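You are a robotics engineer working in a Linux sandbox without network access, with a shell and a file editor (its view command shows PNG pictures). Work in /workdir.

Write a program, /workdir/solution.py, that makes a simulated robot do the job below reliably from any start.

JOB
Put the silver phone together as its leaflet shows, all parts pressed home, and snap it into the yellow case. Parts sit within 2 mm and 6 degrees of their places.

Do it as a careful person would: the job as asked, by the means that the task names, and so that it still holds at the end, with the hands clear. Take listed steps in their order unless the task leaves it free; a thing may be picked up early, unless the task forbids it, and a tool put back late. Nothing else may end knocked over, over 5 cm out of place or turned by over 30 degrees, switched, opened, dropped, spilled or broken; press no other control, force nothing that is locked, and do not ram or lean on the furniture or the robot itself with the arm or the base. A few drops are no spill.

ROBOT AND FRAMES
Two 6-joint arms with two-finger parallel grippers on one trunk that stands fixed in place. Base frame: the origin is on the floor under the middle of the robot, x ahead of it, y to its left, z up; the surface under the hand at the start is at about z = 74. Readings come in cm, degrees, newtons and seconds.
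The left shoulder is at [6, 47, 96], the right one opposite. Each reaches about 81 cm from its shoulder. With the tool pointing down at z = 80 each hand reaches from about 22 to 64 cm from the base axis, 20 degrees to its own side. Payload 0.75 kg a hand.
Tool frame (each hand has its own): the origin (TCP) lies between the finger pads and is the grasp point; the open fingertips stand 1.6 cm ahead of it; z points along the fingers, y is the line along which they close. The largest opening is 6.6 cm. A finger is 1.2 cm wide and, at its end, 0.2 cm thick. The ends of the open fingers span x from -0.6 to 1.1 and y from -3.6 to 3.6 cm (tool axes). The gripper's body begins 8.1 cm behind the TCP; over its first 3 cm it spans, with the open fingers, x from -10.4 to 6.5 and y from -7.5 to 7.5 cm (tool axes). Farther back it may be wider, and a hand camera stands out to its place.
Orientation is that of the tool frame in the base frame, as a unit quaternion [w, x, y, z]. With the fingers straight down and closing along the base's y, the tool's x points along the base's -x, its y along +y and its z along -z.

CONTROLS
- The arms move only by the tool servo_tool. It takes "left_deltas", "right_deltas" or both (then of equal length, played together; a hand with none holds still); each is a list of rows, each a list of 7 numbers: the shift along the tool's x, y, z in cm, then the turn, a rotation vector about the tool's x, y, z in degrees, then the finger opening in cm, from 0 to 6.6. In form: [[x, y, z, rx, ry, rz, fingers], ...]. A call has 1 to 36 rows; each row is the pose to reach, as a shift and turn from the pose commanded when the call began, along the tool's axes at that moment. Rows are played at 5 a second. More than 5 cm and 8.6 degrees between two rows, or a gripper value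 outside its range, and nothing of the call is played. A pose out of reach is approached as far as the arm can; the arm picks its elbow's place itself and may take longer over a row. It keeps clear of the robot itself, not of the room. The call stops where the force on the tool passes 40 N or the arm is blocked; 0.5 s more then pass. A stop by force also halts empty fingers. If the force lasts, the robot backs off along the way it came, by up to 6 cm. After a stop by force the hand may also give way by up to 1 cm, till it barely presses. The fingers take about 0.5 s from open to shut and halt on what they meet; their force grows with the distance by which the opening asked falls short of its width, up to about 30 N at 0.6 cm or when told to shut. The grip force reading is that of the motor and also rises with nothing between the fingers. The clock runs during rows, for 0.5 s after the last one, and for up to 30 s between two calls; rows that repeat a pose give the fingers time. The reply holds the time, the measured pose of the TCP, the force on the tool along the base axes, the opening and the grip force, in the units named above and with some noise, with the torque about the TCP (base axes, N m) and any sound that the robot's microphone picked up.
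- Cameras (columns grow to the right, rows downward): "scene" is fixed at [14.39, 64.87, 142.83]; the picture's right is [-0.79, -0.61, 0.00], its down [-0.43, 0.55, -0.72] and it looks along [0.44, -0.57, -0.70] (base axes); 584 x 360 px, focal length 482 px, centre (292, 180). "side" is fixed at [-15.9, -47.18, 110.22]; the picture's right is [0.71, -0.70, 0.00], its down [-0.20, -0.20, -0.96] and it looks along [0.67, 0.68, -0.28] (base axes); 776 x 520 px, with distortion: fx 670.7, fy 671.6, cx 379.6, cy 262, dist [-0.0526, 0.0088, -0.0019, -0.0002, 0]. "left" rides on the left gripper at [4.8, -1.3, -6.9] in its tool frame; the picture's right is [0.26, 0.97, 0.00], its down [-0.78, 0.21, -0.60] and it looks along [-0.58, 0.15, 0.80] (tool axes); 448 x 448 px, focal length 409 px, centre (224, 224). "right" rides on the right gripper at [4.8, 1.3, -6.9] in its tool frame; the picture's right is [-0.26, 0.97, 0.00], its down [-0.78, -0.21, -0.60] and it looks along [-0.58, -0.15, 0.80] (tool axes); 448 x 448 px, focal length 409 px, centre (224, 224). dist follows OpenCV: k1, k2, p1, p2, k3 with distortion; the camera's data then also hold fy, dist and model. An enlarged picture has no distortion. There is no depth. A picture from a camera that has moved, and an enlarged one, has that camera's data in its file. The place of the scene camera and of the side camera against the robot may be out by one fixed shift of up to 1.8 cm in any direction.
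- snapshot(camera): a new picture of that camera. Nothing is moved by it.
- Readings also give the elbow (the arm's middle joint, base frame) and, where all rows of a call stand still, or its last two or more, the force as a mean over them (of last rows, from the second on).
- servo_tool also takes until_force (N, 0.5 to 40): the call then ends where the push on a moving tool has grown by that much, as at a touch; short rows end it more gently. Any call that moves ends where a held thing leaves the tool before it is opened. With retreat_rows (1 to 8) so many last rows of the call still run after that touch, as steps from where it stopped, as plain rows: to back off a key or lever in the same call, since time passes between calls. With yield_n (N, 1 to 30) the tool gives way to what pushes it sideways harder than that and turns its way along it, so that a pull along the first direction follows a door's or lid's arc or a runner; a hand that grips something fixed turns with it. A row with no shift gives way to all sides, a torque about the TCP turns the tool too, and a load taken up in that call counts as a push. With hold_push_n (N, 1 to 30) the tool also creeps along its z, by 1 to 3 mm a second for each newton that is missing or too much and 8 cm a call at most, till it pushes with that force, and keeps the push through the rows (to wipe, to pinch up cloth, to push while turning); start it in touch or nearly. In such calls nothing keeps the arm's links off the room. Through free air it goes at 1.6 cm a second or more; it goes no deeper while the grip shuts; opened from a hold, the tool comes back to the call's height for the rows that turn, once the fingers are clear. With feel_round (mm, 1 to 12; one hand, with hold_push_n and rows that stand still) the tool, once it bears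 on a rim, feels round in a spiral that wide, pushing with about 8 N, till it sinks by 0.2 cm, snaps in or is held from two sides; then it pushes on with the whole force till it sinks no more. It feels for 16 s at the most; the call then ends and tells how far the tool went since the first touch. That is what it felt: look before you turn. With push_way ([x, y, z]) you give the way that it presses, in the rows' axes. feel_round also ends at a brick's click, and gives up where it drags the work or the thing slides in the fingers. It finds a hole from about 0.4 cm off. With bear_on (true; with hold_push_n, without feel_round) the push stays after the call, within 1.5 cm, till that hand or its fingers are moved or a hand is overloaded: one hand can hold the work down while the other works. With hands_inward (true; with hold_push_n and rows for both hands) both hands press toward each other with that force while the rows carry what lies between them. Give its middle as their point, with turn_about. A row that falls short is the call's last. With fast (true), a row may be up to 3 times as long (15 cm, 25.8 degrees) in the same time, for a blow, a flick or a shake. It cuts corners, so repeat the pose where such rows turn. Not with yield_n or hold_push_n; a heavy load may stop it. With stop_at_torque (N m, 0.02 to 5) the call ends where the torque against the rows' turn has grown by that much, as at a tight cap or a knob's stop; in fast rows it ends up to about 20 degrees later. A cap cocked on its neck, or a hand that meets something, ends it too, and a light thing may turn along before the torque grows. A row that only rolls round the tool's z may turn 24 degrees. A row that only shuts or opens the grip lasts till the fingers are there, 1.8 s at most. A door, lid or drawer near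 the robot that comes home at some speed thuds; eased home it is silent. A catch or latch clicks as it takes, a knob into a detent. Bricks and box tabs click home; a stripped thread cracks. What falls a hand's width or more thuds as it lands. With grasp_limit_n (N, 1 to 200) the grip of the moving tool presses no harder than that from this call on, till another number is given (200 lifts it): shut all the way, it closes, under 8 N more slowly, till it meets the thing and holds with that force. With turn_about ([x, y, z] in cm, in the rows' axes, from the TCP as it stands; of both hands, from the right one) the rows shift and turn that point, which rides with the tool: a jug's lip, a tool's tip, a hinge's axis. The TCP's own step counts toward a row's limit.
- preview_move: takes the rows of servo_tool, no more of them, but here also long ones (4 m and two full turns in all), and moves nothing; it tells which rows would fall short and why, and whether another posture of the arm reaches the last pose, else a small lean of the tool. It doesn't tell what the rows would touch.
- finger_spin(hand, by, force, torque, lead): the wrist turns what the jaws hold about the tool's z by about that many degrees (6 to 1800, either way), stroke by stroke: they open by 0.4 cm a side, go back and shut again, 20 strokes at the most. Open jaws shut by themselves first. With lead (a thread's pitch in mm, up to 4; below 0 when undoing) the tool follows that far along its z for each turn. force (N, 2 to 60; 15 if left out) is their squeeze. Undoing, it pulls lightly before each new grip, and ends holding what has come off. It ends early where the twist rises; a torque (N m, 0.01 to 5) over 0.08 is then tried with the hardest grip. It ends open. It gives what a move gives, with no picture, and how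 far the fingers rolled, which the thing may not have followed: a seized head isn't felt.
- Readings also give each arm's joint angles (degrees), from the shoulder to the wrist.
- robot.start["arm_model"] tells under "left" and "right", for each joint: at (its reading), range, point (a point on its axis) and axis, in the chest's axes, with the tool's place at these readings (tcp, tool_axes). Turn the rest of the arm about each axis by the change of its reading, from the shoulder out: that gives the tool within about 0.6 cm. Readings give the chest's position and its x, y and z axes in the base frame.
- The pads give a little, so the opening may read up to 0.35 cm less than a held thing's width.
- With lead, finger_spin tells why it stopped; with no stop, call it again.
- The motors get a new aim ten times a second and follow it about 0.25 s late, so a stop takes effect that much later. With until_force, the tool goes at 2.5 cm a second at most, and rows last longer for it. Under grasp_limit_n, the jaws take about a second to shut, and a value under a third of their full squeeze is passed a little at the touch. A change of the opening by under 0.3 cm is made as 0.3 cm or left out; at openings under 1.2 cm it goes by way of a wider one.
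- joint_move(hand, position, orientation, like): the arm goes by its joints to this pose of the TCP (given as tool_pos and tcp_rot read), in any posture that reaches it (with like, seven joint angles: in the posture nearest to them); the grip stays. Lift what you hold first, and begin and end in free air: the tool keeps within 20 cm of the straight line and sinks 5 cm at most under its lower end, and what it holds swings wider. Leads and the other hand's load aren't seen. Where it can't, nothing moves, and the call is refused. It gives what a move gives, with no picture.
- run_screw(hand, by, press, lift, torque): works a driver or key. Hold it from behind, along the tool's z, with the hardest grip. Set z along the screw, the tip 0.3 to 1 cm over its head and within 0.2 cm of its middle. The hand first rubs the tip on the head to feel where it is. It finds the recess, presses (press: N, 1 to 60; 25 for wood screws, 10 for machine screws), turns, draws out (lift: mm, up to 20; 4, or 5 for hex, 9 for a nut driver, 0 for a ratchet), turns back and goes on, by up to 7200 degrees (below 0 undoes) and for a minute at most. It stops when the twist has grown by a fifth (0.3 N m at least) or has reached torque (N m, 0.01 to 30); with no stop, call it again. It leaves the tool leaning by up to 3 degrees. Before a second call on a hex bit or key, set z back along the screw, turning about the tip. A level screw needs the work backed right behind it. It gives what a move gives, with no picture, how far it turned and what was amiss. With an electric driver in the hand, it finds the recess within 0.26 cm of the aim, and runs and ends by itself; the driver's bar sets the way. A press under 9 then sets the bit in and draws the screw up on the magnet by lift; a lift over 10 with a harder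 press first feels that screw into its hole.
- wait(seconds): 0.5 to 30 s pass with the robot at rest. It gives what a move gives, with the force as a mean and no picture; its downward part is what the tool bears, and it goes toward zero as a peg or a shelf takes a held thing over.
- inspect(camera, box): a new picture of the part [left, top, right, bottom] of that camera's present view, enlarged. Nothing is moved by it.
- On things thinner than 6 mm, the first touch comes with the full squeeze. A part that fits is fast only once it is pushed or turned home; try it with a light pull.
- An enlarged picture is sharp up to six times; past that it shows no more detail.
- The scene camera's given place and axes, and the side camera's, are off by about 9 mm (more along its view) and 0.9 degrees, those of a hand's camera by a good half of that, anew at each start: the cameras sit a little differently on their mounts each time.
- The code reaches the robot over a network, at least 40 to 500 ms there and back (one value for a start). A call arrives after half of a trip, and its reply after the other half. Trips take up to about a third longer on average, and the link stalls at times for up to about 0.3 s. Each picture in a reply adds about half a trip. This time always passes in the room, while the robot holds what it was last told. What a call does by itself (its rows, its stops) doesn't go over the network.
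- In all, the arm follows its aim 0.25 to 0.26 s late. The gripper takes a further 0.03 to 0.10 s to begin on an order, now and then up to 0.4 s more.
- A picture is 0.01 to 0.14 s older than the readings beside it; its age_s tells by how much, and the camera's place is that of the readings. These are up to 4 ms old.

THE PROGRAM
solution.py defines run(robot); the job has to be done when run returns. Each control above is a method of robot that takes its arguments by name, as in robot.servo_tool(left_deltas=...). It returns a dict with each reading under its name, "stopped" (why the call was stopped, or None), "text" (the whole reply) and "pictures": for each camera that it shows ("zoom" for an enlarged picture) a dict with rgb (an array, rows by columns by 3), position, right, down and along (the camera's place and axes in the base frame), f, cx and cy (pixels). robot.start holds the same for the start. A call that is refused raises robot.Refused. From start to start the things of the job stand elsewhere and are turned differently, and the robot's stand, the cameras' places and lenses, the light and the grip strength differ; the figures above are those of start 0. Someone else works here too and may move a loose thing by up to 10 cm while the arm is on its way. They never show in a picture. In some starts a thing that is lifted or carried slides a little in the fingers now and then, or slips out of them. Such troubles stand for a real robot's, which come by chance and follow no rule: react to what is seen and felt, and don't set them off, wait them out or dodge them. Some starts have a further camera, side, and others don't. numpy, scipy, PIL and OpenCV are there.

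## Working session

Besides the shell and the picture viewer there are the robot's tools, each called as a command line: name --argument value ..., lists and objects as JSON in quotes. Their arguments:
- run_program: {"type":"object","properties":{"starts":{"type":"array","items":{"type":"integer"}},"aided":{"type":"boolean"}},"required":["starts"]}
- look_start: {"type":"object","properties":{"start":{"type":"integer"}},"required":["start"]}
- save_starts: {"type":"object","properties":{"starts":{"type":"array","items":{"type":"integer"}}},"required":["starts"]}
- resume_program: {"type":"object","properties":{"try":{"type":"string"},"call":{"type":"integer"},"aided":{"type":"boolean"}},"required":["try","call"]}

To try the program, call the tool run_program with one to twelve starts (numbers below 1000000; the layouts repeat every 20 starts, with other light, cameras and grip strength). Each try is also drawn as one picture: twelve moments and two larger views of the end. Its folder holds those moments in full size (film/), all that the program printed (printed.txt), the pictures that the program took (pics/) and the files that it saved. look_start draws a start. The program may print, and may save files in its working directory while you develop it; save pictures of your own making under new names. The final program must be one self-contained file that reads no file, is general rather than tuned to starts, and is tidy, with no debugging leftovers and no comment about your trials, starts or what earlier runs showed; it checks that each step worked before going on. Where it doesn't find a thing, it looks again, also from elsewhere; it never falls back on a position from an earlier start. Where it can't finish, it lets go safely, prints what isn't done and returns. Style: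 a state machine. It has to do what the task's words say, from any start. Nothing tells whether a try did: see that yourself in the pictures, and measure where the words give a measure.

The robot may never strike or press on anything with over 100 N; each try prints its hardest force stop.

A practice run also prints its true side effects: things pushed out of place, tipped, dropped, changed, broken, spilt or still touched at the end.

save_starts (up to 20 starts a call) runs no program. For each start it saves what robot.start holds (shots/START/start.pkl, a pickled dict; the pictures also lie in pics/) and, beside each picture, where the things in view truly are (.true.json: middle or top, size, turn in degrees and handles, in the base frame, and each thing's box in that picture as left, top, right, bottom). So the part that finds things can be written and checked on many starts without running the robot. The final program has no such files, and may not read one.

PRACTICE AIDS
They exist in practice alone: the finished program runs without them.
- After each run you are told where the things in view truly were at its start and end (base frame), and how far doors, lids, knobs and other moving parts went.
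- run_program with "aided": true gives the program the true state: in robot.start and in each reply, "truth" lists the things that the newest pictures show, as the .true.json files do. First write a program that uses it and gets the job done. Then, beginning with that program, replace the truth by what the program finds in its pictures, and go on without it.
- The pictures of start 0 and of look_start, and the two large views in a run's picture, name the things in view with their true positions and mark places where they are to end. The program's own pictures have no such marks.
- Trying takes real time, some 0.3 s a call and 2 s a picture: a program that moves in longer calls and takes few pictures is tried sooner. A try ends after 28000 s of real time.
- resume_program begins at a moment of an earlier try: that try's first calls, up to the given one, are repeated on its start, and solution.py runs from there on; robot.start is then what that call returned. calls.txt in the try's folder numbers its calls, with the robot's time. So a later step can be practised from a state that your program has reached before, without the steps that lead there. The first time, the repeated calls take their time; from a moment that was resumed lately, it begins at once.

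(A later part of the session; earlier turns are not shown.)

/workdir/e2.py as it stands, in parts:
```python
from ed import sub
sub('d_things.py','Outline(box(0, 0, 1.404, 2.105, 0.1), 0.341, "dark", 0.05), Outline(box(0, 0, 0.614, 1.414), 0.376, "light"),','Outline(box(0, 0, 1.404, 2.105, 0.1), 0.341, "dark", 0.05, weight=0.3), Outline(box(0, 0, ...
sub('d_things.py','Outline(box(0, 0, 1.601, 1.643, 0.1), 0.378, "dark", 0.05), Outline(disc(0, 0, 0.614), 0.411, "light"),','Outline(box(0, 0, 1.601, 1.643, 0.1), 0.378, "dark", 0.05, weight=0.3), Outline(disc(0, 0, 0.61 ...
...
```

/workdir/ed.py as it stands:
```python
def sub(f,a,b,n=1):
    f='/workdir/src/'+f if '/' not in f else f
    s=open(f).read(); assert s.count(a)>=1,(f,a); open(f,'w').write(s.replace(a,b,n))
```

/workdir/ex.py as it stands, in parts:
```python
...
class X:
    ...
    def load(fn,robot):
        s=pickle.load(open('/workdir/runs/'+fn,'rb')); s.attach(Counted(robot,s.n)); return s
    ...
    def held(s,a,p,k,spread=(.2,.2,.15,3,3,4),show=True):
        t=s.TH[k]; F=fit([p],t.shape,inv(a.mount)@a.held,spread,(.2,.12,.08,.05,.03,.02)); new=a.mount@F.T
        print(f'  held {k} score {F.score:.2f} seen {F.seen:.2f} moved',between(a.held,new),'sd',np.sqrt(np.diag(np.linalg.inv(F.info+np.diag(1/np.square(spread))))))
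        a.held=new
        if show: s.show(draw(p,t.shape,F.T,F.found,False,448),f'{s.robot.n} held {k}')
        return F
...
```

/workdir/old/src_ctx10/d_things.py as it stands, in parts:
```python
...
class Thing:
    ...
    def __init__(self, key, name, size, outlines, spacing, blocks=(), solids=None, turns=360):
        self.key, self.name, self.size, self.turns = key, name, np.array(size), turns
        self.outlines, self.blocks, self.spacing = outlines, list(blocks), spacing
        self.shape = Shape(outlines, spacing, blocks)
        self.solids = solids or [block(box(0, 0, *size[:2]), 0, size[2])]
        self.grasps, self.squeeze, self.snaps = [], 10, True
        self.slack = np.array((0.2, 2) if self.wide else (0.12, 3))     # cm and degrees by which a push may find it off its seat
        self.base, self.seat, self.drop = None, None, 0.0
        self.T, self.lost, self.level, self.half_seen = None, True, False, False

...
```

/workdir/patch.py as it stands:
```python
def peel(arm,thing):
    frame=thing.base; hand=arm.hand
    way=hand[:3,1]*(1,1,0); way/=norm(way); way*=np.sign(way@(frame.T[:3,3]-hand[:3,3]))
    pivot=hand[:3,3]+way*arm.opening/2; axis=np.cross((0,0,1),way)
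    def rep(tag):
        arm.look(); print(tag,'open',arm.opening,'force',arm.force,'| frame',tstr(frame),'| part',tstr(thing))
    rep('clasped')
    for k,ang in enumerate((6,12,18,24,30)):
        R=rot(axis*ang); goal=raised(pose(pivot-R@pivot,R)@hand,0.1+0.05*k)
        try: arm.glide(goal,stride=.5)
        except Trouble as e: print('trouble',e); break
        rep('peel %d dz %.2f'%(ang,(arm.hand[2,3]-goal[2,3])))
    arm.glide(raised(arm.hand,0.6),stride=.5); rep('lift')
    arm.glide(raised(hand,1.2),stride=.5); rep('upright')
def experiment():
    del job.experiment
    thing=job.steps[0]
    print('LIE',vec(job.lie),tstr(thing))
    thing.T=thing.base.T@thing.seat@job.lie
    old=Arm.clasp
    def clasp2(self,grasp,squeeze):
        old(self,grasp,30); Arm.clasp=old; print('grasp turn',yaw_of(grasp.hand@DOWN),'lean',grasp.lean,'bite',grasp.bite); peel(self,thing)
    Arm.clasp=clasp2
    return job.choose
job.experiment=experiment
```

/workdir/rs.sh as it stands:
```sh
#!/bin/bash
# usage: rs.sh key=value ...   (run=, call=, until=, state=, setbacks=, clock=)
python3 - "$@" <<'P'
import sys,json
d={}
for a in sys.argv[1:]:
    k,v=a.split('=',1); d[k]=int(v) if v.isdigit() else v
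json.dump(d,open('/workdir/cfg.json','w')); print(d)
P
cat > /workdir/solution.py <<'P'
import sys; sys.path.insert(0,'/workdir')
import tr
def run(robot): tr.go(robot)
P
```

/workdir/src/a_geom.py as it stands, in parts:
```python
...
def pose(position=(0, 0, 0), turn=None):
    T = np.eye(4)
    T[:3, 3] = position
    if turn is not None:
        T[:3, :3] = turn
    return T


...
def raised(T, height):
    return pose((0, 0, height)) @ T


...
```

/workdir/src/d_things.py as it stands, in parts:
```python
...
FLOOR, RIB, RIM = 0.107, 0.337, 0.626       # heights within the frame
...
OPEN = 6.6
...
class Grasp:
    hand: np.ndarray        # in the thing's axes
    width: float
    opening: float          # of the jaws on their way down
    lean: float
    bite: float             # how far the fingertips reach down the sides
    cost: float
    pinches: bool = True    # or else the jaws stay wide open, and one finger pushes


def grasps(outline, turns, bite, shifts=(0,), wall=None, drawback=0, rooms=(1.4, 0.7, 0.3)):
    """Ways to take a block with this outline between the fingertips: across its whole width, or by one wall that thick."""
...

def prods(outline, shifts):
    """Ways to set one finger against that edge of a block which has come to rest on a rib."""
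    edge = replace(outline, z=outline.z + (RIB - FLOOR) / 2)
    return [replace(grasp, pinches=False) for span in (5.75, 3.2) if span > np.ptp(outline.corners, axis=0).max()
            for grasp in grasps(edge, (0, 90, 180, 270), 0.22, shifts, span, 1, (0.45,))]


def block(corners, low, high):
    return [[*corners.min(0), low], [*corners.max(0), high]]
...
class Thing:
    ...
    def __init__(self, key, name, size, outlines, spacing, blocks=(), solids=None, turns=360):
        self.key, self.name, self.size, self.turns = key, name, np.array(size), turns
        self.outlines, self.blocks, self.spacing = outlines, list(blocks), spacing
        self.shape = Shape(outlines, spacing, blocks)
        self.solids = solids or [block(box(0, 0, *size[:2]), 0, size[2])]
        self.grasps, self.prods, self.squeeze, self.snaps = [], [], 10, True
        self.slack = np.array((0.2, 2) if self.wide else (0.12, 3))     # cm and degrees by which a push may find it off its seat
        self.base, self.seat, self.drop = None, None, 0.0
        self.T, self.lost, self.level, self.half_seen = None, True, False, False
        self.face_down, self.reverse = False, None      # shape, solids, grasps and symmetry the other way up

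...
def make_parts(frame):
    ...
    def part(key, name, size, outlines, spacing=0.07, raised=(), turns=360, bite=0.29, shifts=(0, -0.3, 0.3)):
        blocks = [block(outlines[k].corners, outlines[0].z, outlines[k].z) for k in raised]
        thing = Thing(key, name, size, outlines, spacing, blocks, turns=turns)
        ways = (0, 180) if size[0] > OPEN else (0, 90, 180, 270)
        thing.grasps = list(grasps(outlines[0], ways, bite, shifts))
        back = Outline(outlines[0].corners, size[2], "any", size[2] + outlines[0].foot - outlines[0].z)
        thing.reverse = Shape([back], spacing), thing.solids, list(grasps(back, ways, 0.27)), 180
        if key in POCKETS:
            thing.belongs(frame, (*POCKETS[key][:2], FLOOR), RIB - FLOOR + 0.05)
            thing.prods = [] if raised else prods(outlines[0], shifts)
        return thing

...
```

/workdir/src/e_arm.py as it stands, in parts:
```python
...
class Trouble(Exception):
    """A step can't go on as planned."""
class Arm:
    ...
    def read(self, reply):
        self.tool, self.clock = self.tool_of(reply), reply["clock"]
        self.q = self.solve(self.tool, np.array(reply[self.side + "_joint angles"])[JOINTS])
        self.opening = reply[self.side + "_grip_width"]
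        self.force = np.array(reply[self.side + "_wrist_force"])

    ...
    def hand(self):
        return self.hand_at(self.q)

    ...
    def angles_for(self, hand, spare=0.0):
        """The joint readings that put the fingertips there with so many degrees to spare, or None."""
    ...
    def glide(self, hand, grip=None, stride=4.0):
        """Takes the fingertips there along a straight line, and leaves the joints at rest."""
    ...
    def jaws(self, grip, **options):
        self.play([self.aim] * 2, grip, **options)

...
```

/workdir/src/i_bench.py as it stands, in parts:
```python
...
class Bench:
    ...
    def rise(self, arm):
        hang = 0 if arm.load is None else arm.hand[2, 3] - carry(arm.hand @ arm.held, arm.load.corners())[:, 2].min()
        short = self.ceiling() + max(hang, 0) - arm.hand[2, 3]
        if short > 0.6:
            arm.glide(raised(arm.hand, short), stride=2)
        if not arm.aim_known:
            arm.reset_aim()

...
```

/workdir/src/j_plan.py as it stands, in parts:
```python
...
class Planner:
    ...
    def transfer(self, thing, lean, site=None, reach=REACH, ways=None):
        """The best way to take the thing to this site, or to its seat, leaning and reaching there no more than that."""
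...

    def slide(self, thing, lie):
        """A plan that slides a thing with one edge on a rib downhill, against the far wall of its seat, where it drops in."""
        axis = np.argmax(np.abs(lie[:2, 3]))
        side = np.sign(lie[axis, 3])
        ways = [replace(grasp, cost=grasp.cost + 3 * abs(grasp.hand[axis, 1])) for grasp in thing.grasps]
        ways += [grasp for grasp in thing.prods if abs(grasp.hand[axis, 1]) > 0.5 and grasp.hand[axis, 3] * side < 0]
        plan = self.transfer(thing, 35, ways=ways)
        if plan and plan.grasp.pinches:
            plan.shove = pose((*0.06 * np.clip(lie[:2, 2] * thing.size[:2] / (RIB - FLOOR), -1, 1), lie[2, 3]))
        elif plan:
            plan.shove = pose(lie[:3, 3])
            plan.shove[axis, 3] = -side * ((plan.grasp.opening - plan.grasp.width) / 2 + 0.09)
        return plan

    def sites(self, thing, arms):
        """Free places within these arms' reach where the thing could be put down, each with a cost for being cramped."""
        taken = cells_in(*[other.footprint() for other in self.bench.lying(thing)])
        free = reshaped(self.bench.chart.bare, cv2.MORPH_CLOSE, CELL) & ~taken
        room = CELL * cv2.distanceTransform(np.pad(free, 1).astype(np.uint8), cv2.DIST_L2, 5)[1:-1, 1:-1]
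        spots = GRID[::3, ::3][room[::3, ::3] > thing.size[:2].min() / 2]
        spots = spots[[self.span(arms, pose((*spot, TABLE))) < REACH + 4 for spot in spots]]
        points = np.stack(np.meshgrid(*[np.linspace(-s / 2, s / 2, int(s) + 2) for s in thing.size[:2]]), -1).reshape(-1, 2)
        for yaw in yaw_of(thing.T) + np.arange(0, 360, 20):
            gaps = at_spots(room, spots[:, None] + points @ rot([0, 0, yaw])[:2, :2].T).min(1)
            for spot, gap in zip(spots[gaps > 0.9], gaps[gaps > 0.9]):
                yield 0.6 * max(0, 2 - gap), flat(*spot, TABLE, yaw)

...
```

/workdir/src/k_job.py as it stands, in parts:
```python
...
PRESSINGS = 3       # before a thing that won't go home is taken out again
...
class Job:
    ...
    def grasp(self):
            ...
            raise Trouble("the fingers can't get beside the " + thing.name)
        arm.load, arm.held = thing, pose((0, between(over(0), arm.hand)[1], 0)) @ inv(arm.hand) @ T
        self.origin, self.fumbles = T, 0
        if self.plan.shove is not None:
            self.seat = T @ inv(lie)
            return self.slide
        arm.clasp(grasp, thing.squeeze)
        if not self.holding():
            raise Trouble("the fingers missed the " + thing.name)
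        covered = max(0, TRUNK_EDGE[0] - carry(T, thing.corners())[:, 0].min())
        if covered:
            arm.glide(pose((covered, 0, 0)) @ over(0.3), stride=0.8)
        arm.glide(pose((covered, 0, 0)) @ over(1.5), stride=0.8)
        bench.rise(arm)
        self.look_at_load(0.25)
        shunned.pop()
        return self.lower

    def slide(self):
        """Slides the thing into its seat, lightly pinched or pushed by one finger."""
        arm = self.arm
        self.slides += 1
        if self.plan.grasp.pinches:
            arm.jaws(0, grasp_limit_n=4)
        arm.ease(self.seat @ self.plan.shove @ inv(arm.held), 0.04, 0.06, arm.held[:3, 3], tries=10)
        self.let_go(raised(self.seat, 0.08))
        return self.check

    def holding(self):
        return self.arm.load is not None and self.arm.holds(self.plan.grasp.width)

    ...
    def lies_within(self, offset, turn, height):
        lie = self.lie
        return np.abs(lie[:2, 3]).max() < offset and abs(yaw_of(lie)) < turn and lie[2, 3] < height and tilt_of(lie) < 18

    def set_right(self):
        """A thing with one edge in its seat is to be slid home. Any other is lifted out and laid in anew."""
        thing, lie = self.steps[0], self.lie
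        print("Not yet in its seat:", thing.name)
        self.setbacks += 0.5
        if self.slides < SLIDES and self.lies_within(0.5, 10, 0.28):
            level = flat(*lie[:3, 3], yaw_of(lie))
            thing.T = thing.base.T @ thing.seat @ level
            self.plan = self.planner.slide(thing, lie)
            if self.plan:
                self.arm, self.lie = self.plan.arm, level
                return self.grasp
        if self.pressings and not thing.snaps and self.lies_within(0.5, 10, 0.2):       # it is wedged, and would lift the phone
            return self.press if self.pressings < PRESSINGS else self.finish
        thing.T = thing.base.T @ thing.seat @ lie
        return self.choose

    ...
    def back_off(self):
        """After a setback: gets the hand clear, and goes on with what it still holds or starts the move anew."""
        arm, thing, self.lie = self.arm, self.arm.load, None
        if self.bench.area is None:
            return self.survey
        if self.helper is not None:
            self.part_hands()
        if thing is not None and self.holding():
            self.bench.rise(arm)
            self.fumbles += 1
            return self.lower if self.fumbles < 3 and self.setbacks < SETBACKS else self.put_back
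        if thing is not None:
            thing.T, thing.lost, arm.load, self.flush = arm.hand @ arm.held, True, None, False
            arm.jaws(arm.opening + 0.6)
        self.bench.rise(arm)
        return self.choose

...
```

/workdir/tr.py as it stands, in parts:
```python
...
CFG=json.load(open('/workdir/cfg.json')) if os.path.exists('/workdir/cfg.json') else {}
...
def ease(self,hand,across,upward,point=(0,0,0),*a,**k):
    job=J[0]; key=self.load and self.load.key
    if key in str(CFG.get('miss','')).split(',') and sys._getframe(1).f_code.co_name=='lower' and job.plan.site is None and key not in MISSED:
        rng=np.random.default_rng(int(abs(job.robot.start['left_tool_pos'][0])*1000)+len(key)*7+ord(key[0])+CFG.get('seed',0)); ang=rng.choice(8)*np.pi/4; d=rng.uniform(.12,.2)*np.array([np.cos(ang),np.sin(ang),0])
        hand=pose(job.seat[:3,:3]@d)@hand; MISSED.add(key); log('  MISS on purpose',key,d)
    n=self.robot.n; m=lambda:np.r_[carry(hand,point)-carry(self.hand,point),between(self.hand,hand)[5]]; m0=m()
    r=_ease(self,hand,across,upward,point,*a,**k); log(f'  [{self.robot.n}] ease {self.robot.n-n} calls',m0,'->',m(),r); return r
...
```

```bash
cd /workdir && python3 - <<'E'
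from ed import sub
sub('d_things.py','''def prods(outline, shifts):
    """Ways to set one finger against that edge of a block which has come to rest on a rib."""
    edge = replace(outline, z=outline.z + (RIB - FLOOR) / 2)
    return [replace(grasp, pinches=False) for span in (5.75, 3.2) if span > np.ptp(outline.corners, axis=0).max()
            for grasp in grasps(edge, (0, 90, 180, 270), 0.22, shifts, span, 1, (0.45,))]


''','')
sub('d_things.py','''    pinches: bool = True    # or else the jaws stay wide open, and one finger pushes
''','')
sub('d_things.py','self.grasps, self.prods, self.squeeze, self.snaps = [], [], 10, True','self.grasps, self.squeeze, self.snaps = [], 10, True')
sub('d_things.py','''            thing.prods = [] if raised else prods(outlines[0], shifts)
''','')
s=open('src/j_plan.py').read()
a=s.index('    def slide(self, thing, lie):'); b=s.index('    def sites(self')
s=s[:a]+'''    def slide(self, thing, lie):
        """A plan that slides a thing with one edge on a rib downhill, against the far wall of its seat, where it drops in."""
        axis = np.argmax(np.abs(lie[:2, 3]))
        plan = self.transfer(thing, 35, ways=[replace(grasp, cost=grasp.cost + 3 * abs(grasp.hand[axis, 1])) for grasp in thing.grasps])
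        return plan and replace(plan, shove=pose((*0.06 * np.clip(lie[:2, 2] * thing.size[:2] / (RIB - FLOOR), -1, 1), lie[2, 3])))

    def squeeze(self, thing, lie):
        """A plan that does the same for a part that clings to the frame: one finger takes that edge, the other the frame's far side."""
        axis = np.argmax(np.abs(lie[:2, 3]))
        side = np.sign(lie[axis, 3])
        span = (thing.base.size[axis] + thing.size[axis]) / 2 + side * (thing.seat @ lie)[axis, 3] + 0.15
        edge = replace(thing.outlines[0], z=thing.outlines[0].z + RIB - FLOOR - lie[2, 3])
        ways = [grasp for grasp in grasps(edge, (0, 180) if axis else (90, 270), 0.25, (0, -0.3, 0.3), span, rooms=(0.4, 0.16))
                if span < OPEN - 0.4 and grasp.hand[axis, 3] * side < 0]
        plan = ways and self.transfer(thing, 35, ways=ways)
        return plan and replace(plan, shove=np.eye(4))

'''+s[b:]
open('src/j_plan.py','w').write(s)
sub('k_job.py','''        """Slides the thing into its seat, lightly pinched or pushed by one finger."""
        arm = self.arm
        self.slides += 1
        if self.plan.grasp.pinches:
            arm.jaws(0, grasp_limit_n=4)
        arm.ease(self.seat @ self.plan.shove @ inv(arm.held), 0.04, 0.06, arm.held[:3, 3], tries=10)
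''','''        """Slides the thing into its seat: lightly pinched, or squeezed against the frame if it clings to that."""
        arm, self.slides = self.arm, self.slides + 1
        if self.plan.thing.snaps:
            arm.jaws(0, grasp_limit_n=4)
            arm.ease(self.seat @ self.plan.shove @ inv(arm.held), 0.04, 0.06, arm.held[:3, 3], tries=10)
        else:
            arm.jaws(self.plan.grasp.width - 0.9, grasp_limit_n=30)
            print('SQUEEZED',self.plan.grasp.width,arm.opening,self.robot.last[arm.side+'_gripper_force'])
            arm.jaws(self.plan.grasp.opening)
''')
sub('k_job.py','''            self.plan = self.planner.slide(thing, lie)
''','''            self.plan = self.planner.slide(thing, lie) if thing.snaps else self.planner.squeeze(thing, lie)
''')
E
cat >> patch.py <<'E'
if CFG['run'].split('start')[1] in ('72','64'): job.experiment=job.set_right
E
sed -i 's/            if name==.choose. and self.plan:/            if name in("choose","set_right") and self.plan:/' tr.py; grep -n "and self.plan:" tr.py
./rs.sh run=x calls=066_start72:181,066_start64:210,066_start61:236,066_start67:224 state=experiment until=camera setbacks=2
```

```text
137:            if name in("choose","set_right") and self.plan:
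{'run': 'x', 'calls': '066_start72:181,066_start64:210,066_start61:236,066_start67:224', 'state': 'experiment', 'until': 'camera', 'setbacks': 2}
```

resume_program --try "066_start72" --call 181 --aided true

```text
start 72: the program ran to its end; ended at 317 s after 35 calls; force stops 0; side effects: none; picture: runs/069_start72/film.png
truly, at the start (base frame, cm): yellow phone case middle [44.7, 6.7, 74.4], turned -85.0 degrees; earpiece speaker middle [31.2, 35.9, 75.5], turned -21.0 degrees; square loudspeaker middle [32.3, -12.4, 75.5], turned -120.0 degrees; vibration motor middle [30.6, -17.6, 75.5], turned -28.0 degrees; silver phone frame middle [32.8, 7.4, 74.3], turned -91.0 degrees; green logic board middle [34.9, 23.3, 75.4], turned -111.0 degrees; steel shield lid middle [38.2, 27.9, 75.4], turned -97.0 degrees; camera module middle [39.6, 32.7, 75.5], turned -120.0 degrees; blue charging board middle [34.0, -7.1, 75.5], turned -100.0 degrees; slim red battery middle [24.4, 14.8, 74.2], turned -143.0 degrees; black touch screen middle [40.4, -15.0, 75.4], turned -111.0 degrees; square parts board middle [33.1, 29.3, 74.6], turned -111.0 degrees; square parts board middle [37.1, -13.9, 74.6], turned -108.0 degrees; smartphone leaflet middle [67.4, 17.1, 87.3], turned -74.0 degrees; green plug middle [42.2, 57.1, 74.5], turned -90.0 degrees
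truly, at the end (base frame, cm): yellow phone case middle [44.7, 6.7, 74.4], turned -85.0 degrees; earpiece speaker middle [31.3, 12.8, 74.3], turned -91.0 degrees; square loudspeaker middle [32.3, -12.4, 75.5], turned -120.0 degrees; vibration motor middle [30.6, -17.6, 75.5], turned -28.0 degrees; silver phone frame middle [32.4, 7.6, 74.3], turned -91.0 degrees; green logic board middle [32.5, 10.5, 74.3], turned -91.0 degrees; steel shield lid middle [32.4, 10.5, 74.5], turned -91.0 degrees; camera module middle [39.6, 32.8, 75.5], turned -120.0 degrees; blue charging board middle [34.0, -7.1, 75.5], turned -100.0 degrees; slim red battery middle [24.4, 14.8, 74.2], turned -143.0 degrees; black touch screen middle [40.4, -15.0, 75.4], turned -111.0 degrees; square parts board middle [33.1, 29.4, 74.6], turned -111.0 degrees; square parts board middle [37.1, -13.9, 74.6], turned -108.0 degrees; blue silicone pad middle [37.0, -48.8, 75.4], turned -88.0 degrees; smartphone leaflet middle [67.4, 17.1, 87.3], turned -74.0 degrees; open red phone middle [45.2, -48.8, 75.6], turned -93.0 degrees
Not yet in its seat: earpiece
SQUEEZED 5.543025778703784 5.11 16.5
Pressed home: earpiece
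stopped by cfg
calls 216 pics 7 clock 317
```

resume_program --try "066_start67" --call 224 --aided true

```text
start 67: the program ran to its end; ended at 421 s after 76 calls; force stops 0; side effects: none; picture: runs/070_start67/film.png
truly, at the start (base frame, cm): yellow phone case middle [51.9, -0.3, 74.4], turned -65.0 degrees; earpiece speaker middle [41.1, 28.0, 75.5], turned 8.0 degrees; square loudspeaker middle [39.9, -23.2, 75.5], turned -109.0 degrees; vibration motor middle [39.3, -28.7, 75.5], turned -17.0 degrees; silver phone frame middle [36.1, -2.5, 74.3], turned -86.0 degrees; green logic board middle [50.5, 18.7, 75.4], turned -82.0 degrees; steel shield lid middle [51.1, 24.4, 75.4], turned -68.0 degrees; camera module middle [50.0, 29.2, 75.5], turned -91.0 degrees; blue charging board middle [40.6, -17.8, 75.5], turned -89.0 degrees; slim red battery middle [51.8, 6.3, 75.1], turned -178.0 degrees; black touch screen middle [48.4, -24.3, 75.4], turned -100.0 degrees; square parts board middle [44.9, -23.9, 74.6], turned -97.0 degrees; square parts board middle [46.0, 23.1, 74.6], turned -82.0 degrees; smartphone leaflet middle [69.8, 8.4, 87.3], turned -91.0 degrees
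truly, at the end (base frame, cm): yellow phone case middle [51.9, -0.3, 74.4], turned -65.0 degrees; earpiece speaker middle [28.7, 5.1, 74.3], turned -86.0 degrees; square loudspeaker middle [39.9, -23.2, 75.5], turned -109.0 degrees; vibration motor middle [39.3, -28.7, 75.5], turned -17.0 degrees; silver phone frame middle [30.2, 0.0, 74.3], turned -87.0 degrees; green logic board middle [30.1, 2.8, 74.3], turned -87.0 degrees; steel shield lid middle [30.0, 2.8, 74.5], turned -87.0 degrees; camera module middle [50.0, 29.3, 75.5], turned -91.0 degrees; blue charging board middle [40.6, -17.8, 75.5], turned -89.0 degrees; slim red battery middle [51.8, 6.3, 75.1], turned -178.0 degrees; black touch screen middle [48.4, -24.3, 75.4], turned -100.0 degrees; square parts board middle [46.0, 23.1, 74.6], turned -82.0 degrees; square parts board middle [44.9, -23.9, 74.6], turned -97.0 degrees; blue silicone pad middle [42.0, -58.8, 75.4], turned -88.0 degrees; smartphone leaflet middle [69.8, 8.4, 87.3], turned -91.0 degrees; open red phone middle [50.2, -58.8, 75.6], turned -93.0 degrees
LIE [-0.13  0.02  0.21  2.98  9.2  -3.21] true [29.0, 5.2] z[74.1, 74.9] yaw -89.0 tilt 12
grasp turn 0.0 lean -12 bite 0.25185445251402755
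clasped open 1.99 force [ 0.6 -2.3 -0.1] | frame true [30.6, 0.1] z[74.0, 74.6] yaw -86.0 tilt 0 | part true [29.0, 5.3] z[74.1, 74.9] yaw -89.0 tilt 12
peel 6 dz 0.02 open 1.99 force [-1.4  2.3 -0.3] | frame true [30.5, 0.0] z[74.0, 75.0] yaw -87.0 tilt 3 | part true [29.0, 5.2] z[74.3, 75.1] yaw -90.0 tilt 11
peel 12 dz 0.14 open 1.99 force [ 0.3 -0.7  0.3] | frame true [30.5, 0.0] z[74.0, 75.3] yaw -87.0 tilt 6 | part true [29.0, 5.2] z[74.5, 75.4] yaw -91.0 tilt 14
peel 18 dz 0.10 open 1.99 force [-1.5  3.6 -1.1] | frame true [30.3, -0.1] z[74.0, 74.6] yaw -87.0 tilt 0 | part true [29.0, 5.3] z[74.5, 75.7] yaw -93.0 tilt 18
peel 24 dz 0.18 open 1.99 force [ 0.2  1.  -0.7] | frame true [30.3, -0.1] z[74.0, 74.6] yaw -87.0 tilt 0 | part true [29.1, 5.3] z[74.6, 76.0] yaw -94.0 tilt 23
peel 30 dz 0.18 open 1.99 force [ 0.5 -0.9 -0.4] | frame true [30.3, -0.1] z[74.0, 74.6] yaw -87.0 tilt 0 | part true [29.3, 5.2] z[74.7, 76.2] yaw -95.0 tilt 28
lift open 1.99 force [ 4.3 -4.6 -2.1] | frame true [30.3, -0.1] z[74.0, 74.6] yaw -87.0 tilt 0 | part true [29.3, 5.2] z[75.1, 76.6] yaw -95.0 tilt 28
upright open 1.99 force [ 3.5 -5.8 -1.7] | frame true [30.3, -0.1] z[74.0, 74.6] yaw -87.0 tilt 0 | part true [29.0, 5.3] z[75.1, 75.9] yaw -89.0 tilt 12
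Pressed home: earpiece
stopped by cfg
calls 300 pics 19 clock 420
```

```bash
cd /workdir && grep -v "see frame" runs/069_start72/log.txt | cut -c1-200; python3 - <<'E'
from ed import sub
sub('k_job.py','''            print('SQUEEZED',self.plan.grasp.width,arm.opening,self.robot.last[arm.side+'_gripper_force'])
''','')
sub('k_job.py','''        arm, self.slides = self.arm, self.slides + 1
''','''        arm, self.slides, self.pressings = self.arm, self.slides + 1, 0
''')
sub('k_job.py','''        if self.pressings and not thing.snaps and self.lies_within(0.5, 10, 0.2):       # it is wedged, and would lift the phone
            return self.press if self.pressings < PRESSINGS else self.finish
''','')
sub('k_job.py','''            raise Trouble("the fingers missed the " + thing.name)
        covered =''','''            raise Trouble("the fingers missed the " + thing.name)
        self.peel()
        covered =''')
sub('k_job.py','''        arm.glide(pose((covered, 0, 0)) @ over(1.5), stride=0.8)
''','''        arm.glide(pose((covered, 0, 0)) @ over(1.5), stride=0.8)
''')
sub('k_job.py','''    def holding(self):
''','''    def peel(self):
        """Frees a held part that may cling to the frame. It is tipped up, and the table holds back the frame's far side."""
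        arm, hand, frame = self.arm, self.arm.hand, self.bench.frame
        if arm.load.snaps or np.any(np.abs((inv(frame.T) @ hand @ arm.held)[:3, 3]) > frame.size * (0.5, 0.5, 1.5)):
            return
        way = hand[:3, 1] * (1, 1, 0) * np.sign(hand[:3, 1] @ (frame.T - hand)[:3, 3])
        pivot = hand[:3, 3] + way * arm.opening / 2
        arm.jaws(0, grasp_limit_n=30)
        for angle in (6, 12, 18, 24):
            turn = rot(np.cross((0, 0, 1), way) * angle)
            tipped = raised(pose(pivot - turn @ pivot, turn) @ hand, angle / 100)
            if arm.angles_for(tipped) is not None:
                arm.glide(tipped, stride=0.5)
        arm.glide(raised(hand, 1.4), stride=0.5)

    def holding(self):
''')
sub('k_job.py','''        if thing is not None and self.holding():
            self.bench.rise(arm)
''','''        if thing is not None and self.holding():
            self.peel()
            self.bench.rise(arm)
''')
E
cat > patch.py <<'E'
E
./rs.sh miss=earpiece,camera,motor,speaker,battery seed=1 setbacks=8
```

```text
[181] t=257 SET_RIGHT earpiece
  plan earpiece left turn 0 at [0.3  1.72 0.14] lean 0 room 0.2 bite 0.25 cost 4.44 seat cpu 0.1
[181] t=257 GRASP earpiece
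  [189] ease 2 calls [-0.12  0.02 -0.31 -0.07] -> [-0.    0.01 -0.06  0.  ] -0.06300184685433408
  [194] ease 5 calls [-0.    0.01 -0.56  0.  ] -> [ 0.01  0.03 -0.01 -0.4 ] 0.0230749756537989
  [195] follow frame s0.93 v0.92 [ 0.01 -0.04 -0.   -0.03 -0.02  0.29]
[195] t=277 SLIDE earpiece
[199] t=287 CHECK earpiece
  [202] see earpiece s0.98 v1.00 (29.93,12.50,74.31) yaw -90.4 tilt 4.2 moved [ 0.01  0.12  0.06 -3.02 -3.12  0.38] true [31.3, 12.7] z[74.2, 74.8] yaw -91.0 tilt 5
  [205] see earpiece s0.94 v1.00 (29.95,12.53,74.33) yaw -91.6 tilt 4.2 moved [-0.04 -0.01 -0.01 -0.49  4.67 -1.25] true [31.3, 12.7] z[74.2, 74.8] yaw -91.0 tilt 5
  FUSED [ 0.03  0.05  0.15 -3.12 -3.1   0.67] [-0.01  0.04  0.19 -3.72  1.64 -0.75] => [ 0.    0.03  0.19 -4.8  -0.7  -0.12] true [31.3, 12.7] z[74.2, 74.8] yaw -91.0 tilt 5
  LIE earpiece [ 0.    0.03  0.19 -4.8  -0.7  -0.12] true tilt 5
[205] t=297 PRESS earpiece
  [208] ease 0 calls [-0.06  0.03 -0.13 -0.01] -> [-0.06  0.03 -0.13 -0.01] -0.12756315662799977
  [210] bear 14 [ 0.06  0.17 -0.  ] low -0.07 [ 1.6 -4.1 21.6]
[211] t=308 CHECK earpiece
  [213] see earpiece s0.95 v1.00 (29.94,12.56,74.19) yaw -91.1 tilt 1.8 moved [-0.01  0.02  0.04 -0.12  1.64  0.06] true [31.3, 12.8] z[74.1, 74.5] yaw -91.0 tilt 0
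  [216] see earpiece s0.95 v1.00 (29.90,12.59,74.21) yaw -91.0 tilt 3.8 moved [-0.01 -0.03  0.04 -0.11 -5.52  0.01] true [31.3, 12.8] z[74.1, 74.5] yaw -91.0 tilt 0
  FUSED [-0.01  0.02  0.07 -0.12  1.64  0.06] [-0.03 -0.    0.12 -0.13 -3.77  0.01] => [-0.03  0.02  0.    0.59  0.41 -0.01] true [31.3, 12.8] z[74.1, 74.5] yaw -91.0 tilt 0
  LIE earpiece [-0.03  0.02  0.    0.59  0.41 -0.01] true tilt 0
[216] t=317 NEXT_STEP earpiece
{'miss': 'earpiece,camera,motor,speaker,battery', 'seed': 1, 'setbacks': 8}
```

run_program --starts '[74,75,76,78,80,82]' --aided true

```text
start 74: the program ran to its end; ended at 1009 s after 702 calls; force stops 0; side effects: none; picture: runs/071_start74/film.png
truly, at the start (base frame, cm): yellow phone case middle [57.2, 0.0, 74.4], turned 117.0 degrees; earpiece speaker middle [41.0, 25.5, 75.5], turned 4.0 degrees; square loudspeaker middle [38.3, -21.7, 75.5], turned -83.0 degrees; vibration motor middle [40.1, -26.9, 75.5], turned 9.0 degrees; silver phone frame middle [40.3, 0.9, 74.3], turned -91.0 degrees; green logic board middle [49.6, 15.5, 75.4], turned -86.0 degrees; steel shield lid middle [50.7, 21.1, 75.4], turned -72.0 degrees; camera module middle [50.0, 26.1, 75.5], turned -95.0 degrees; blue charging board middle [36.5, -16.5, 75.5], turned -63.0 degrees; slim red battery middle [35.3, 12.4, 74.5], turned 84.0 degrees; black touch screen middle [46.3, -19.0, 75.4], turned -74.0 degrees; square parts board middle [45.5, 20.3, 74.6], turned -86.0 degrees; square parts board middle [43.0, -20.1, 74.6], turned -71.0 degrees
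truly, at the end (base frame, cm): yellow phone case middle [38.7, 37.9, 74.4], turned 117.0 degrees; earpiece speaker middle [42.2, 33.8, 74.5], turned 117.0 degrees; square loudspeaker middle [35.0, 41.8, 74.5], turned 118.0 degrees; vibration motor middle [37.9, 43.3, 74.5], turned 117.0 degrees; silver phone frame middle [38.7, 37.9, 74.5], turned 117.0 degrees; green logic board middle [40.0, 35.3, 74.4], turned 117.0 degrees; steel shield lid middle [40.1, 35.3, 74.6], turned 117.0 degrees; camera module middle [40.0, 32.7, 74.5], turned 118.0 degrees; blue charging board middle [36.5, 42.6, 74.5], turned 117.0 degrees; slim red battery middle [38.1, 39.0, 74.5], turned 117.0 degrees; black touch screen middle [38.7, 37.9, 74.9], turned 117.0 degrees; green lead middle [40.9, 50.5, 74.2]; square parts board middle [43.0, -20.1, 74.6], turned -71.0 degrees; square parts board middle [45.5, 20.3, 74.6], turned -86.0 degrees; green plug middle [52.1, 47.1, 74.5], turned -90.0 degrees; blue silicone pad middle [47.0, -58.8, 75.4], turned -88.0 degrees
Pressed home: logic board
Pressed home: shield lid
Not yet in its seat: earpiece
Pressed home: earpiece
Pressed home: camera module
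[352] check charger: Setback: the charging board isn't where it was
Pressed home: charging board
Pressed home: vibration motor
Pressed home: loudspeaker
Pressed home: battery
[585] grasp screen: Setback: stopped in row 3 (right hand): the held thing left the tool; the commanded pose is now the measured one
Pressed home: screen
Pressed home: phone
The phone is put together and in its case.
calls 702 pics 189 clock 1009

start 75: the program ran to its end; ended at 833 s after 552 calls; force stops 0; side effects: none; picture: runs/071_start75/film.png
truly, at the start (base frame, cm): yellow phone case middle [40.7, 5.9, 74.4], turned 147.0 degrees; earpiece speaker middle [30.2, 34.7, 75.5], turned -28.0 degrees; square loudspeaker middle [33.4, -13.6, 75.5], turned -124.0 degrees; vibration motor middle [31.3, -18.7, 75.5], turned -32.0 degrees; silver phone frame middle [27.6, 6.4, 74.3], turned -89.0 degrees; green logic board middle [32.3, 21.6, 75.4], turned -118.0 degrees; steel shield lid middle [36.1, 25.8, 75.4], turned -104.0 degrees; camera module middle [38.2, 30.4, 75.5], turned -127.0 degrees; blue charging board middle [35.5, -8.5, 75.5], turned -104.0 degrees; slim red battery middle [43.1, -5.8, 74.5], turned 84.0 degrees; black touch screen middle [41.3, -16.8, 75.4], turned -115.0 degrees; square parts board middle [38.0, -15.5, 74.6], turned -112.0 degrees; square parts board middle [31.3, 27.8, 74.6], turned -118.0 degrees; smartphone leaflet middle [62.7, 9.4, 87.3], turned -94.0 degrees; green plug middle [37.1, 52.1, 74.5], turned -90.0 degrees; open red phone middle [40.2, -53.8, 75.6], turned -93.0 degrees
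truly, at the end (base frame, cm): yellow phone case middle [40.7, 6.0, 74.4], turned 147.0 degrees; earpiece speaker middle [45.7, 4.2, 74.4], turned 146.0 degrees; square loudspeaker middle [35.5, 7.5, 74.5], turned -32.0 degrees; vibration motor middle [37.3, 10.3, 74.5], turned 147.0 degrees; silver phone frame middle [40.7, 6.0, 74.5], turned 147.0 degrees; green logic board middle [43.1, 4.4, 74.4], turned 147.0 degrees; steel shield lid middle [43.2, 4.5, 74.6], turned 149.0 degrees; camera module middle [44.3, 2.1, 74.5], turned 146.0 degrees; blue charging board middle [36.5, 9.0, 74.5], turned 146.0 degrees; slim red battery middle [39.6, 6.7, 74.5], turned 147.0 degrees; black touch screen middle [40.7, 6.0, 74.9], turned 147.0 degrees; square parts board middle [31.3, 27.8, 74.6], turned -118.0 degrees; blue silicone pad middle [32.0, -53.8, 75.4], turned -88.0 degrees; green plug middle [37.1, 52.1, 74.5], turned -90.0 degrees; green lead middle [25.9, 55.5, 74.2]; square parts board middle [38.0, -15.5, 74.6], turned -112.0 degrees
[74] grasp logic: Setback: the phone isn't where it was
Pressed home: logic board
Pressed home: shield lid
Pressed home: earpiece
Pressed home: camera module
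Pressed home: charging board
Not yet in its seat: vibration motor
Pressed home: vibration motor
Pressed home: loudspeaker
Pressed home: battery
Pressed home: screen
Pressed home: phone
The phone is put together and in its case.
calls 552 pics 165 clock 833

start 76: the program ran to its end; ended at 1185 s after 741 calls; force stops 0; side effects: none; picture: runs/071_start76/film.png
truly, at the start (base frame, cm): yellow phone case middle [55.4, 8.6, 74.4], turned 117.0 degrees; earpiece speaker middle [46.4, 36.2, 75.5], turned -7.0 degrees; square loudspeaker middle [42.0, -11.9, 75.5], turned -124.0 degrees; vibration motor middle [39.9, -17.0, 75.5], turned -32.0 degrees; silver phone frame middle [39.2, 12.2, 74.3], turned -79.0 degrees; green logic board middle [53.2, 24.8, 75.4], turned -97.0 degrees; steel shield lid middle [55.2, 30.1, 75.4], turned -83.0 degrees; camera module middle [55.4, 35.2, 75.5], turned -106.0 degrees; blue charging board middle [44.0, -6.8, 75.5], turned -104.0 degrees; slim red battery middle [58.7, 7.5, 75.0], turned -2.0 degrees; black touch screen middle [49.8, -15.2, 75.4], turned -115.0 degrees; square parts board middle [50.0, 30.3, 74.6], turned -97.0 degrees; square parts board middle [46.6, -13.8, 74.6], turned -112.0 degrees
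truly, at the end (base frame, cm): yellow phone case middle [39.5, 16.5, 74.4], turned 136.0 degrees; earpiece speaker middle [44.1, 13.8, 74.5], turned 136.0 degrees; square loudspeaker middle [34.7, 18.9, 74.5], turned -44.0 degrees; vibration motor middle [37.0, 21.3, 74.4], turned 135.0 degrees; silver phone frame middle [39.5, 16.5, 74.5], turned 136.0 degrees; green logic board middle [41.6, 14.5, 74.4], turned 136.0 degrees; steel shield lid middle [41.7, 14.5, 74.6], turned 137.0 degrees; camera module middle [42.4, 12.0, 74.5], turned 136.0 degrees; blue charging board middle [35.9, 20.2, 74.5], turned 137.0 degrees; slim red battery middle [38.6, 17.4, 74.5], turned 136.0 degrees; black touch screen middle [39.5, 16.5, 74.9], turned 137.0 degrees; square parts board middle [50.0, 30.3, 74.6], turned -97.0 degrees; blue silicone pad middle [47.0, -48.8, 75.4], turned -88.0 degrees; square parts board middle [46.6, -13.8, 74.6], turned -112.0 degrees; green lead middle [40.9, 60.5, 74.2]; open red phone middle [55.2, -48.8, 75.6], turned -93.0 degrees
Pressed home: logic board
[170] check shield: Setback: the shield lid isn't where it was
Pressed home: shield lid
[201] lower earpiece: Setback: stopped in row 14 (left hand): the held thing left the tool; the commanded pose is now the measured one
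[221] lower earpiece: Setback: stopped in row 10 (left hand): the held thing left the tool; the commanded pose is now the measured one
Not yet in its seat: earpiece
Pressed home: earpiece
Pressed home: camera module
Pressed home: charging board
Pressed home: vibration motor
Not yet in its seat: loudspeaker
Pressed home: loudspeaker
Pressed home: battery
Pressed home: screen
[696] lower frame: Setback: stopped in row 12 (left hand): the held thing left the tool; the commanded pose is now the measured one
Pressed home: phone
The phone is put together and in its case.
calls 741 pics 207 clock 1185

start 78: the program ran to its end; ended at 1087 s after 604 calls; force stops 0; side effects: none; picture: runs/071_start78/film.png
truly, at the start (base frame, cm): yellow phone case middle [51.1, 1.8, 74.4], turned -87.0 degrees; earpiece speaker middle [37.1, 32.4, 75.5], turned -32.0 degrees; square loudspeaker middle [32.9, -17.5, 75.5], turned -102.0 degrees; vibration motor middle [33.0, -23.0, 75.5], turned -10.0 degrees; silver phone frame middle [38.4, 0.6, 74.3], turned -78.0 degrees; green logic board middle [38.3, 19.3, 75.4], turned -122.0 degrees; steel shield lid middle [42.4, 23.2, 75.4], turned -108.0 degrees; camera module middle [44.7, 27.6, 75.5], turned -131.0 degrees; blue charging board middle [32.9, -12.0, 75.5], turned -82.0 degrees; slim red battery middle [50.0, 31.0, 74.5], turned 169.0 degrees; black touch screen middle [41.4, -17.4, 75.4], turned -93.0 degrees; square parts board middle [37.9, -17.4, 74.6], turned -90.0 degrees; square parts board middle [37.7, 25.5, 74.6], turned -122.0 degrees; smartphone leaflet middle [68.9, 2.8, 87.3], turned -98.0 degrees
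truly, at the end (base frame, cm): yellow phone case middle [51.8, 36.3, 74.4], turned -67.0 degrees; earpiece speaker middle [48.7, 40.6, 74.4], turned -69.0 degrees; square loudspeaker middle [55.3, 32.1, 74.5], turned 113.0 degrees; vibration motor middle [52.2, 30.8, 74.5], turned -67.0 degrees; silver phone frame middle [51.8, 36.3, 74.5], turned -67.0 degrees; green logic board middle [50.7, 39.0, 74.4], turned -67.0 degrees; steel shield lid middle [50.6, 38.9, 74.6], turned -68.0 degrees; camera module middle [51.0, 41.5, 74.5], turned -67.0 degrees; blue charging board middle [53.7, 31.4, 74.5], turned -66.0 degrees; slim red battery middle [52.4, 35.1, 74.5], turned -67.0 degrees; black touch screen middle [51.8, 36.3, 74.9], turned -67.0 degrees; square parts board middle [37.7, 25.5, 74.6], turned -122.0 degrees; square parts board middle [37.9, -17.4, 74.6], turned -90.0 degrees; green lead middle [35.9, 55.5, 74.2]; blue silicone pad middle [42.0, -53.8, 75.4], turned -88.0 degrees; green plug middle [47.2, 52.1, 74.5], turned -90.0 degrees
Pressed home: logic board
Pressed home: shield lid
Pressed home: earpiece
Pressed home: camera module
Pressed home: charging board
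Not yet in its seat: vibration motor
Pressed home: vibration motor
Not yet in its seat: loudspeaker
Pressed home: loudspeaker
Pressed home: battery
Pressed home: screen
Pressed home: phone
The phone is put together and in its case.
calls 604 pics 165 clock 1086

start 80: the program ran to its end; ended at 1544 s after 831 calls; force stops 0; side effects: none; picture: runs/071_start80/film.png
truly, at the start (base frame, cm): yellow phone case middle [48.8, 7.9, 74.4], turned -98.0 degrees; earpiece speaker middle [36.4, 33.9, 75.5], turned 19.0 degrees; square loudspeaker middle [46.5, -13.7, 75.5], turned -113.0 degrees; vibration motor middle [45.4, -19.1, 75.5], turned -21.0 degrees; silver phone frame middle [34.5, 6.3, 74.3], turned -106.0 degrees; green logic board middle [47.4, 26.4, 75.4], turned -71.0 degrees; steel shield lid middle [46.9, 32.1, 75.4], turned -57.0 degrees; camera module middle [45.0, 36.7, 75.5], turned -80.0 degrees; blue charging board middle [48.3, -6.1, 75.2], turned 94.0 degrees; slim red battery middle [46.9, -4.6, 74.6], turned -10.0 degrees; black touch screen middle [54.8, -15.3, 75.4], turned -104.0 degrees; square parts board middle [51.4, -14.6, 74.6], turned -101.0 degrees; square parts board middle [42.2, 30.0, 74.6], turned -71.0 degrees; smartphone leaflet middle [67.1, 22.0, 87.3], turned -97.0 degrees
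truly, at the end (base frame, cm): yellow phone case middle [48.8, 7.9, 74.4], turned -98.0 degrees; earpiece speaker middle [48.2, 13.1, 74.4], turned -98.0 degrees; square loudspeaker middle [49.6, 2.5, 74.5], turned 83.0 degrees; vibration motor middle [46.3, 3.0, 74.4], turned -99.0 degrees; silver phone frame middle [48.8, 7.9, 74.5], turned -98.0 degrees; green logic board middle [49.1, 10.7, 74.4], turned -98.0 degrees; steel shield lid middle [49.0, 10.7, 74.6], turned -98.0 degrees; camera module middle [50.7, 12.8, 74.5], turned -98.0 degrees; blue charging board middle [47.9, 2.7, 74.5], turned -98.0 degrees; slim red battery middle [48.6, 6.6, 74.5], turned -97.0 degrees; black touch screen middle [48.8, 7.9, 74.9], turned -97.0 degrees; square parts board middle [42.1, 30.0, 74.6], turned -71.0 degrees; blue silicone pad middle [42.0, -48.8, 75.4], turned -88.0 degrees; open red phone middle [50.2, -48.8, 75.6], turned -93.0 degrees; green lead middle [35.9, 60.5, 74.2]; green plug middle [47.1, 57.1, 74.5], turned -90.0 degrees
Pressed home: logic board
Pressed home: shield lid
Not yet in its seat: earpiece
Pressed home: earpiece
Pressed home: camera module
Pressed home: charging board
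[554] lower motor: Setback: something is in the way of the vibration motor
Pressed home: vibration motor
Not yet in its seat: loudspeaker
Pressed home: loudspeaker
Pressed home: battery
Pressed home: screen
Pressed home: phone
The phone is put together and in its case.
calls 831 pics 277 clock 1544

start 82: the program ran to its end; ended at 1105 s after 715 calls; force stops 0; side effects: none; picture: runs/071_start82/film.png
truly, at the start (base frame, cm): yellow phone case middle [37.8, -0.3, 74.4], turned -79.0 degrees; earpiece speaker middle [22.9, 24.0, 75.5], turned 23.0 degrees; square loudspeaker middle [26.9, -23.8, 75.5], turned -79.0 degrees; vibration motor middle [29.1, -28.9, 75.5], turned 13.0 degrees; silver phone frame middle [27.9, -0.6, 74.3], turned -94.0 degrees; green logic board middle [34.4, 17.5, 75.4], turned -67.0 degrees; steel shield lid middle [33.5, 23.1, 75.4], turned -53.0 degrees; camera module middle [31.2, 27.5, 75.5], turned -76.0 degrees; blue charging board middle [24.8, -18.8, 75.5], turned -59.0 degrees; slim red battery middle [40.8, 2.6, 75.0], turned -69.0 degrees; black touch screen middle [34.8, -20.4, 75.4], turned -70.0 degrees; square parts board middle [28.9, 20.6, 74.6], turned -67.0 degrees; white touch screen middle [48.4, -58.8, 75.4], turned -87.0 degrees; square parts board middle [31.5, -21.8, 74.6], turned -67.0 degrees; smartphone leaflet middle [62.3, -4.1, 87.3], turned -104.0 degrees; open red phone middle [40.2, -58.8, 75.6], turned -93.0 degrees
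truly, at the end (base frame, cm): yellow phone case middle [37.8, -0.3, 74.4], turned -79.0 degrees; earpiece speaker middle [18.9, -35.2, 74.4], turned 6.0 degrees; square loudspeaker middle [27.0, -23.4, 75.5], turned -79.0 degrees; vibration motor middle [29.3, -34.5, 74.9], turned 7.0 degrees; silver phone frame middle [23.9, -33.4, 74.7], turned 6.0 degrees; green logic board middle [21.0, -33.7, 74.5], turned 6.0 degrees; steel shield lid middle [21.0, -33.8, 74.7], turned 6.0 degrees; camera module middle [18.7, -32.7, 74.4], turned 7.0 degrees; blue charging board middle [29.1, -33.0, 74.9], turned 7.0 degrees; slim red battery middle [40.8, 2.6, 75.0], turned -69.0 degrees; black touch screen middle [34.8, -20.1, 75.4], turned -70.0 degrees; square parts board middle [31.6, -21.4, 74.6], turned -67.0 degrees; blue silicone pad middle [32.0, -58.8, 75.4], turned -88.0 degrees; open red phone middle [40.2, -58.8, 75.6], turned -93.0 degrees; long parts board middle [44.3, -58.8, 74.6], turned -90.0 degrees; square parts board middle [28.9, 20.6, 74.6], turned -67.0 degrees
Pressed home: logic board
Pressed home: shield lid
Not yet in its seat: earpiece
Pressed home: earpiece
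Pressed home: camera module
Pressed home: charging board
Not yet in its seat: vibration motor
[396] lower motor: Setback: the phone isn't where it was
Not yet in its seat: vibration motor
[586] grasp motor: Setback: the fingers can't get beside the vibration motor
Not yet in its seat: vibration motor
[614] grasp motor: Setback: the fingers can't get beside the vibration motor
Not yet in its seat: vibration motor
[634] grasp motor: Setback: the fingers can't get beside the vibration motor
Not yet in its seat: vibration motor
Not yet in its seat: vibration motor
[715] grasp motor: Setback: the fingers missed the vibration motor
stopped by cfg
calls 715 pics 231 clock 1105
```

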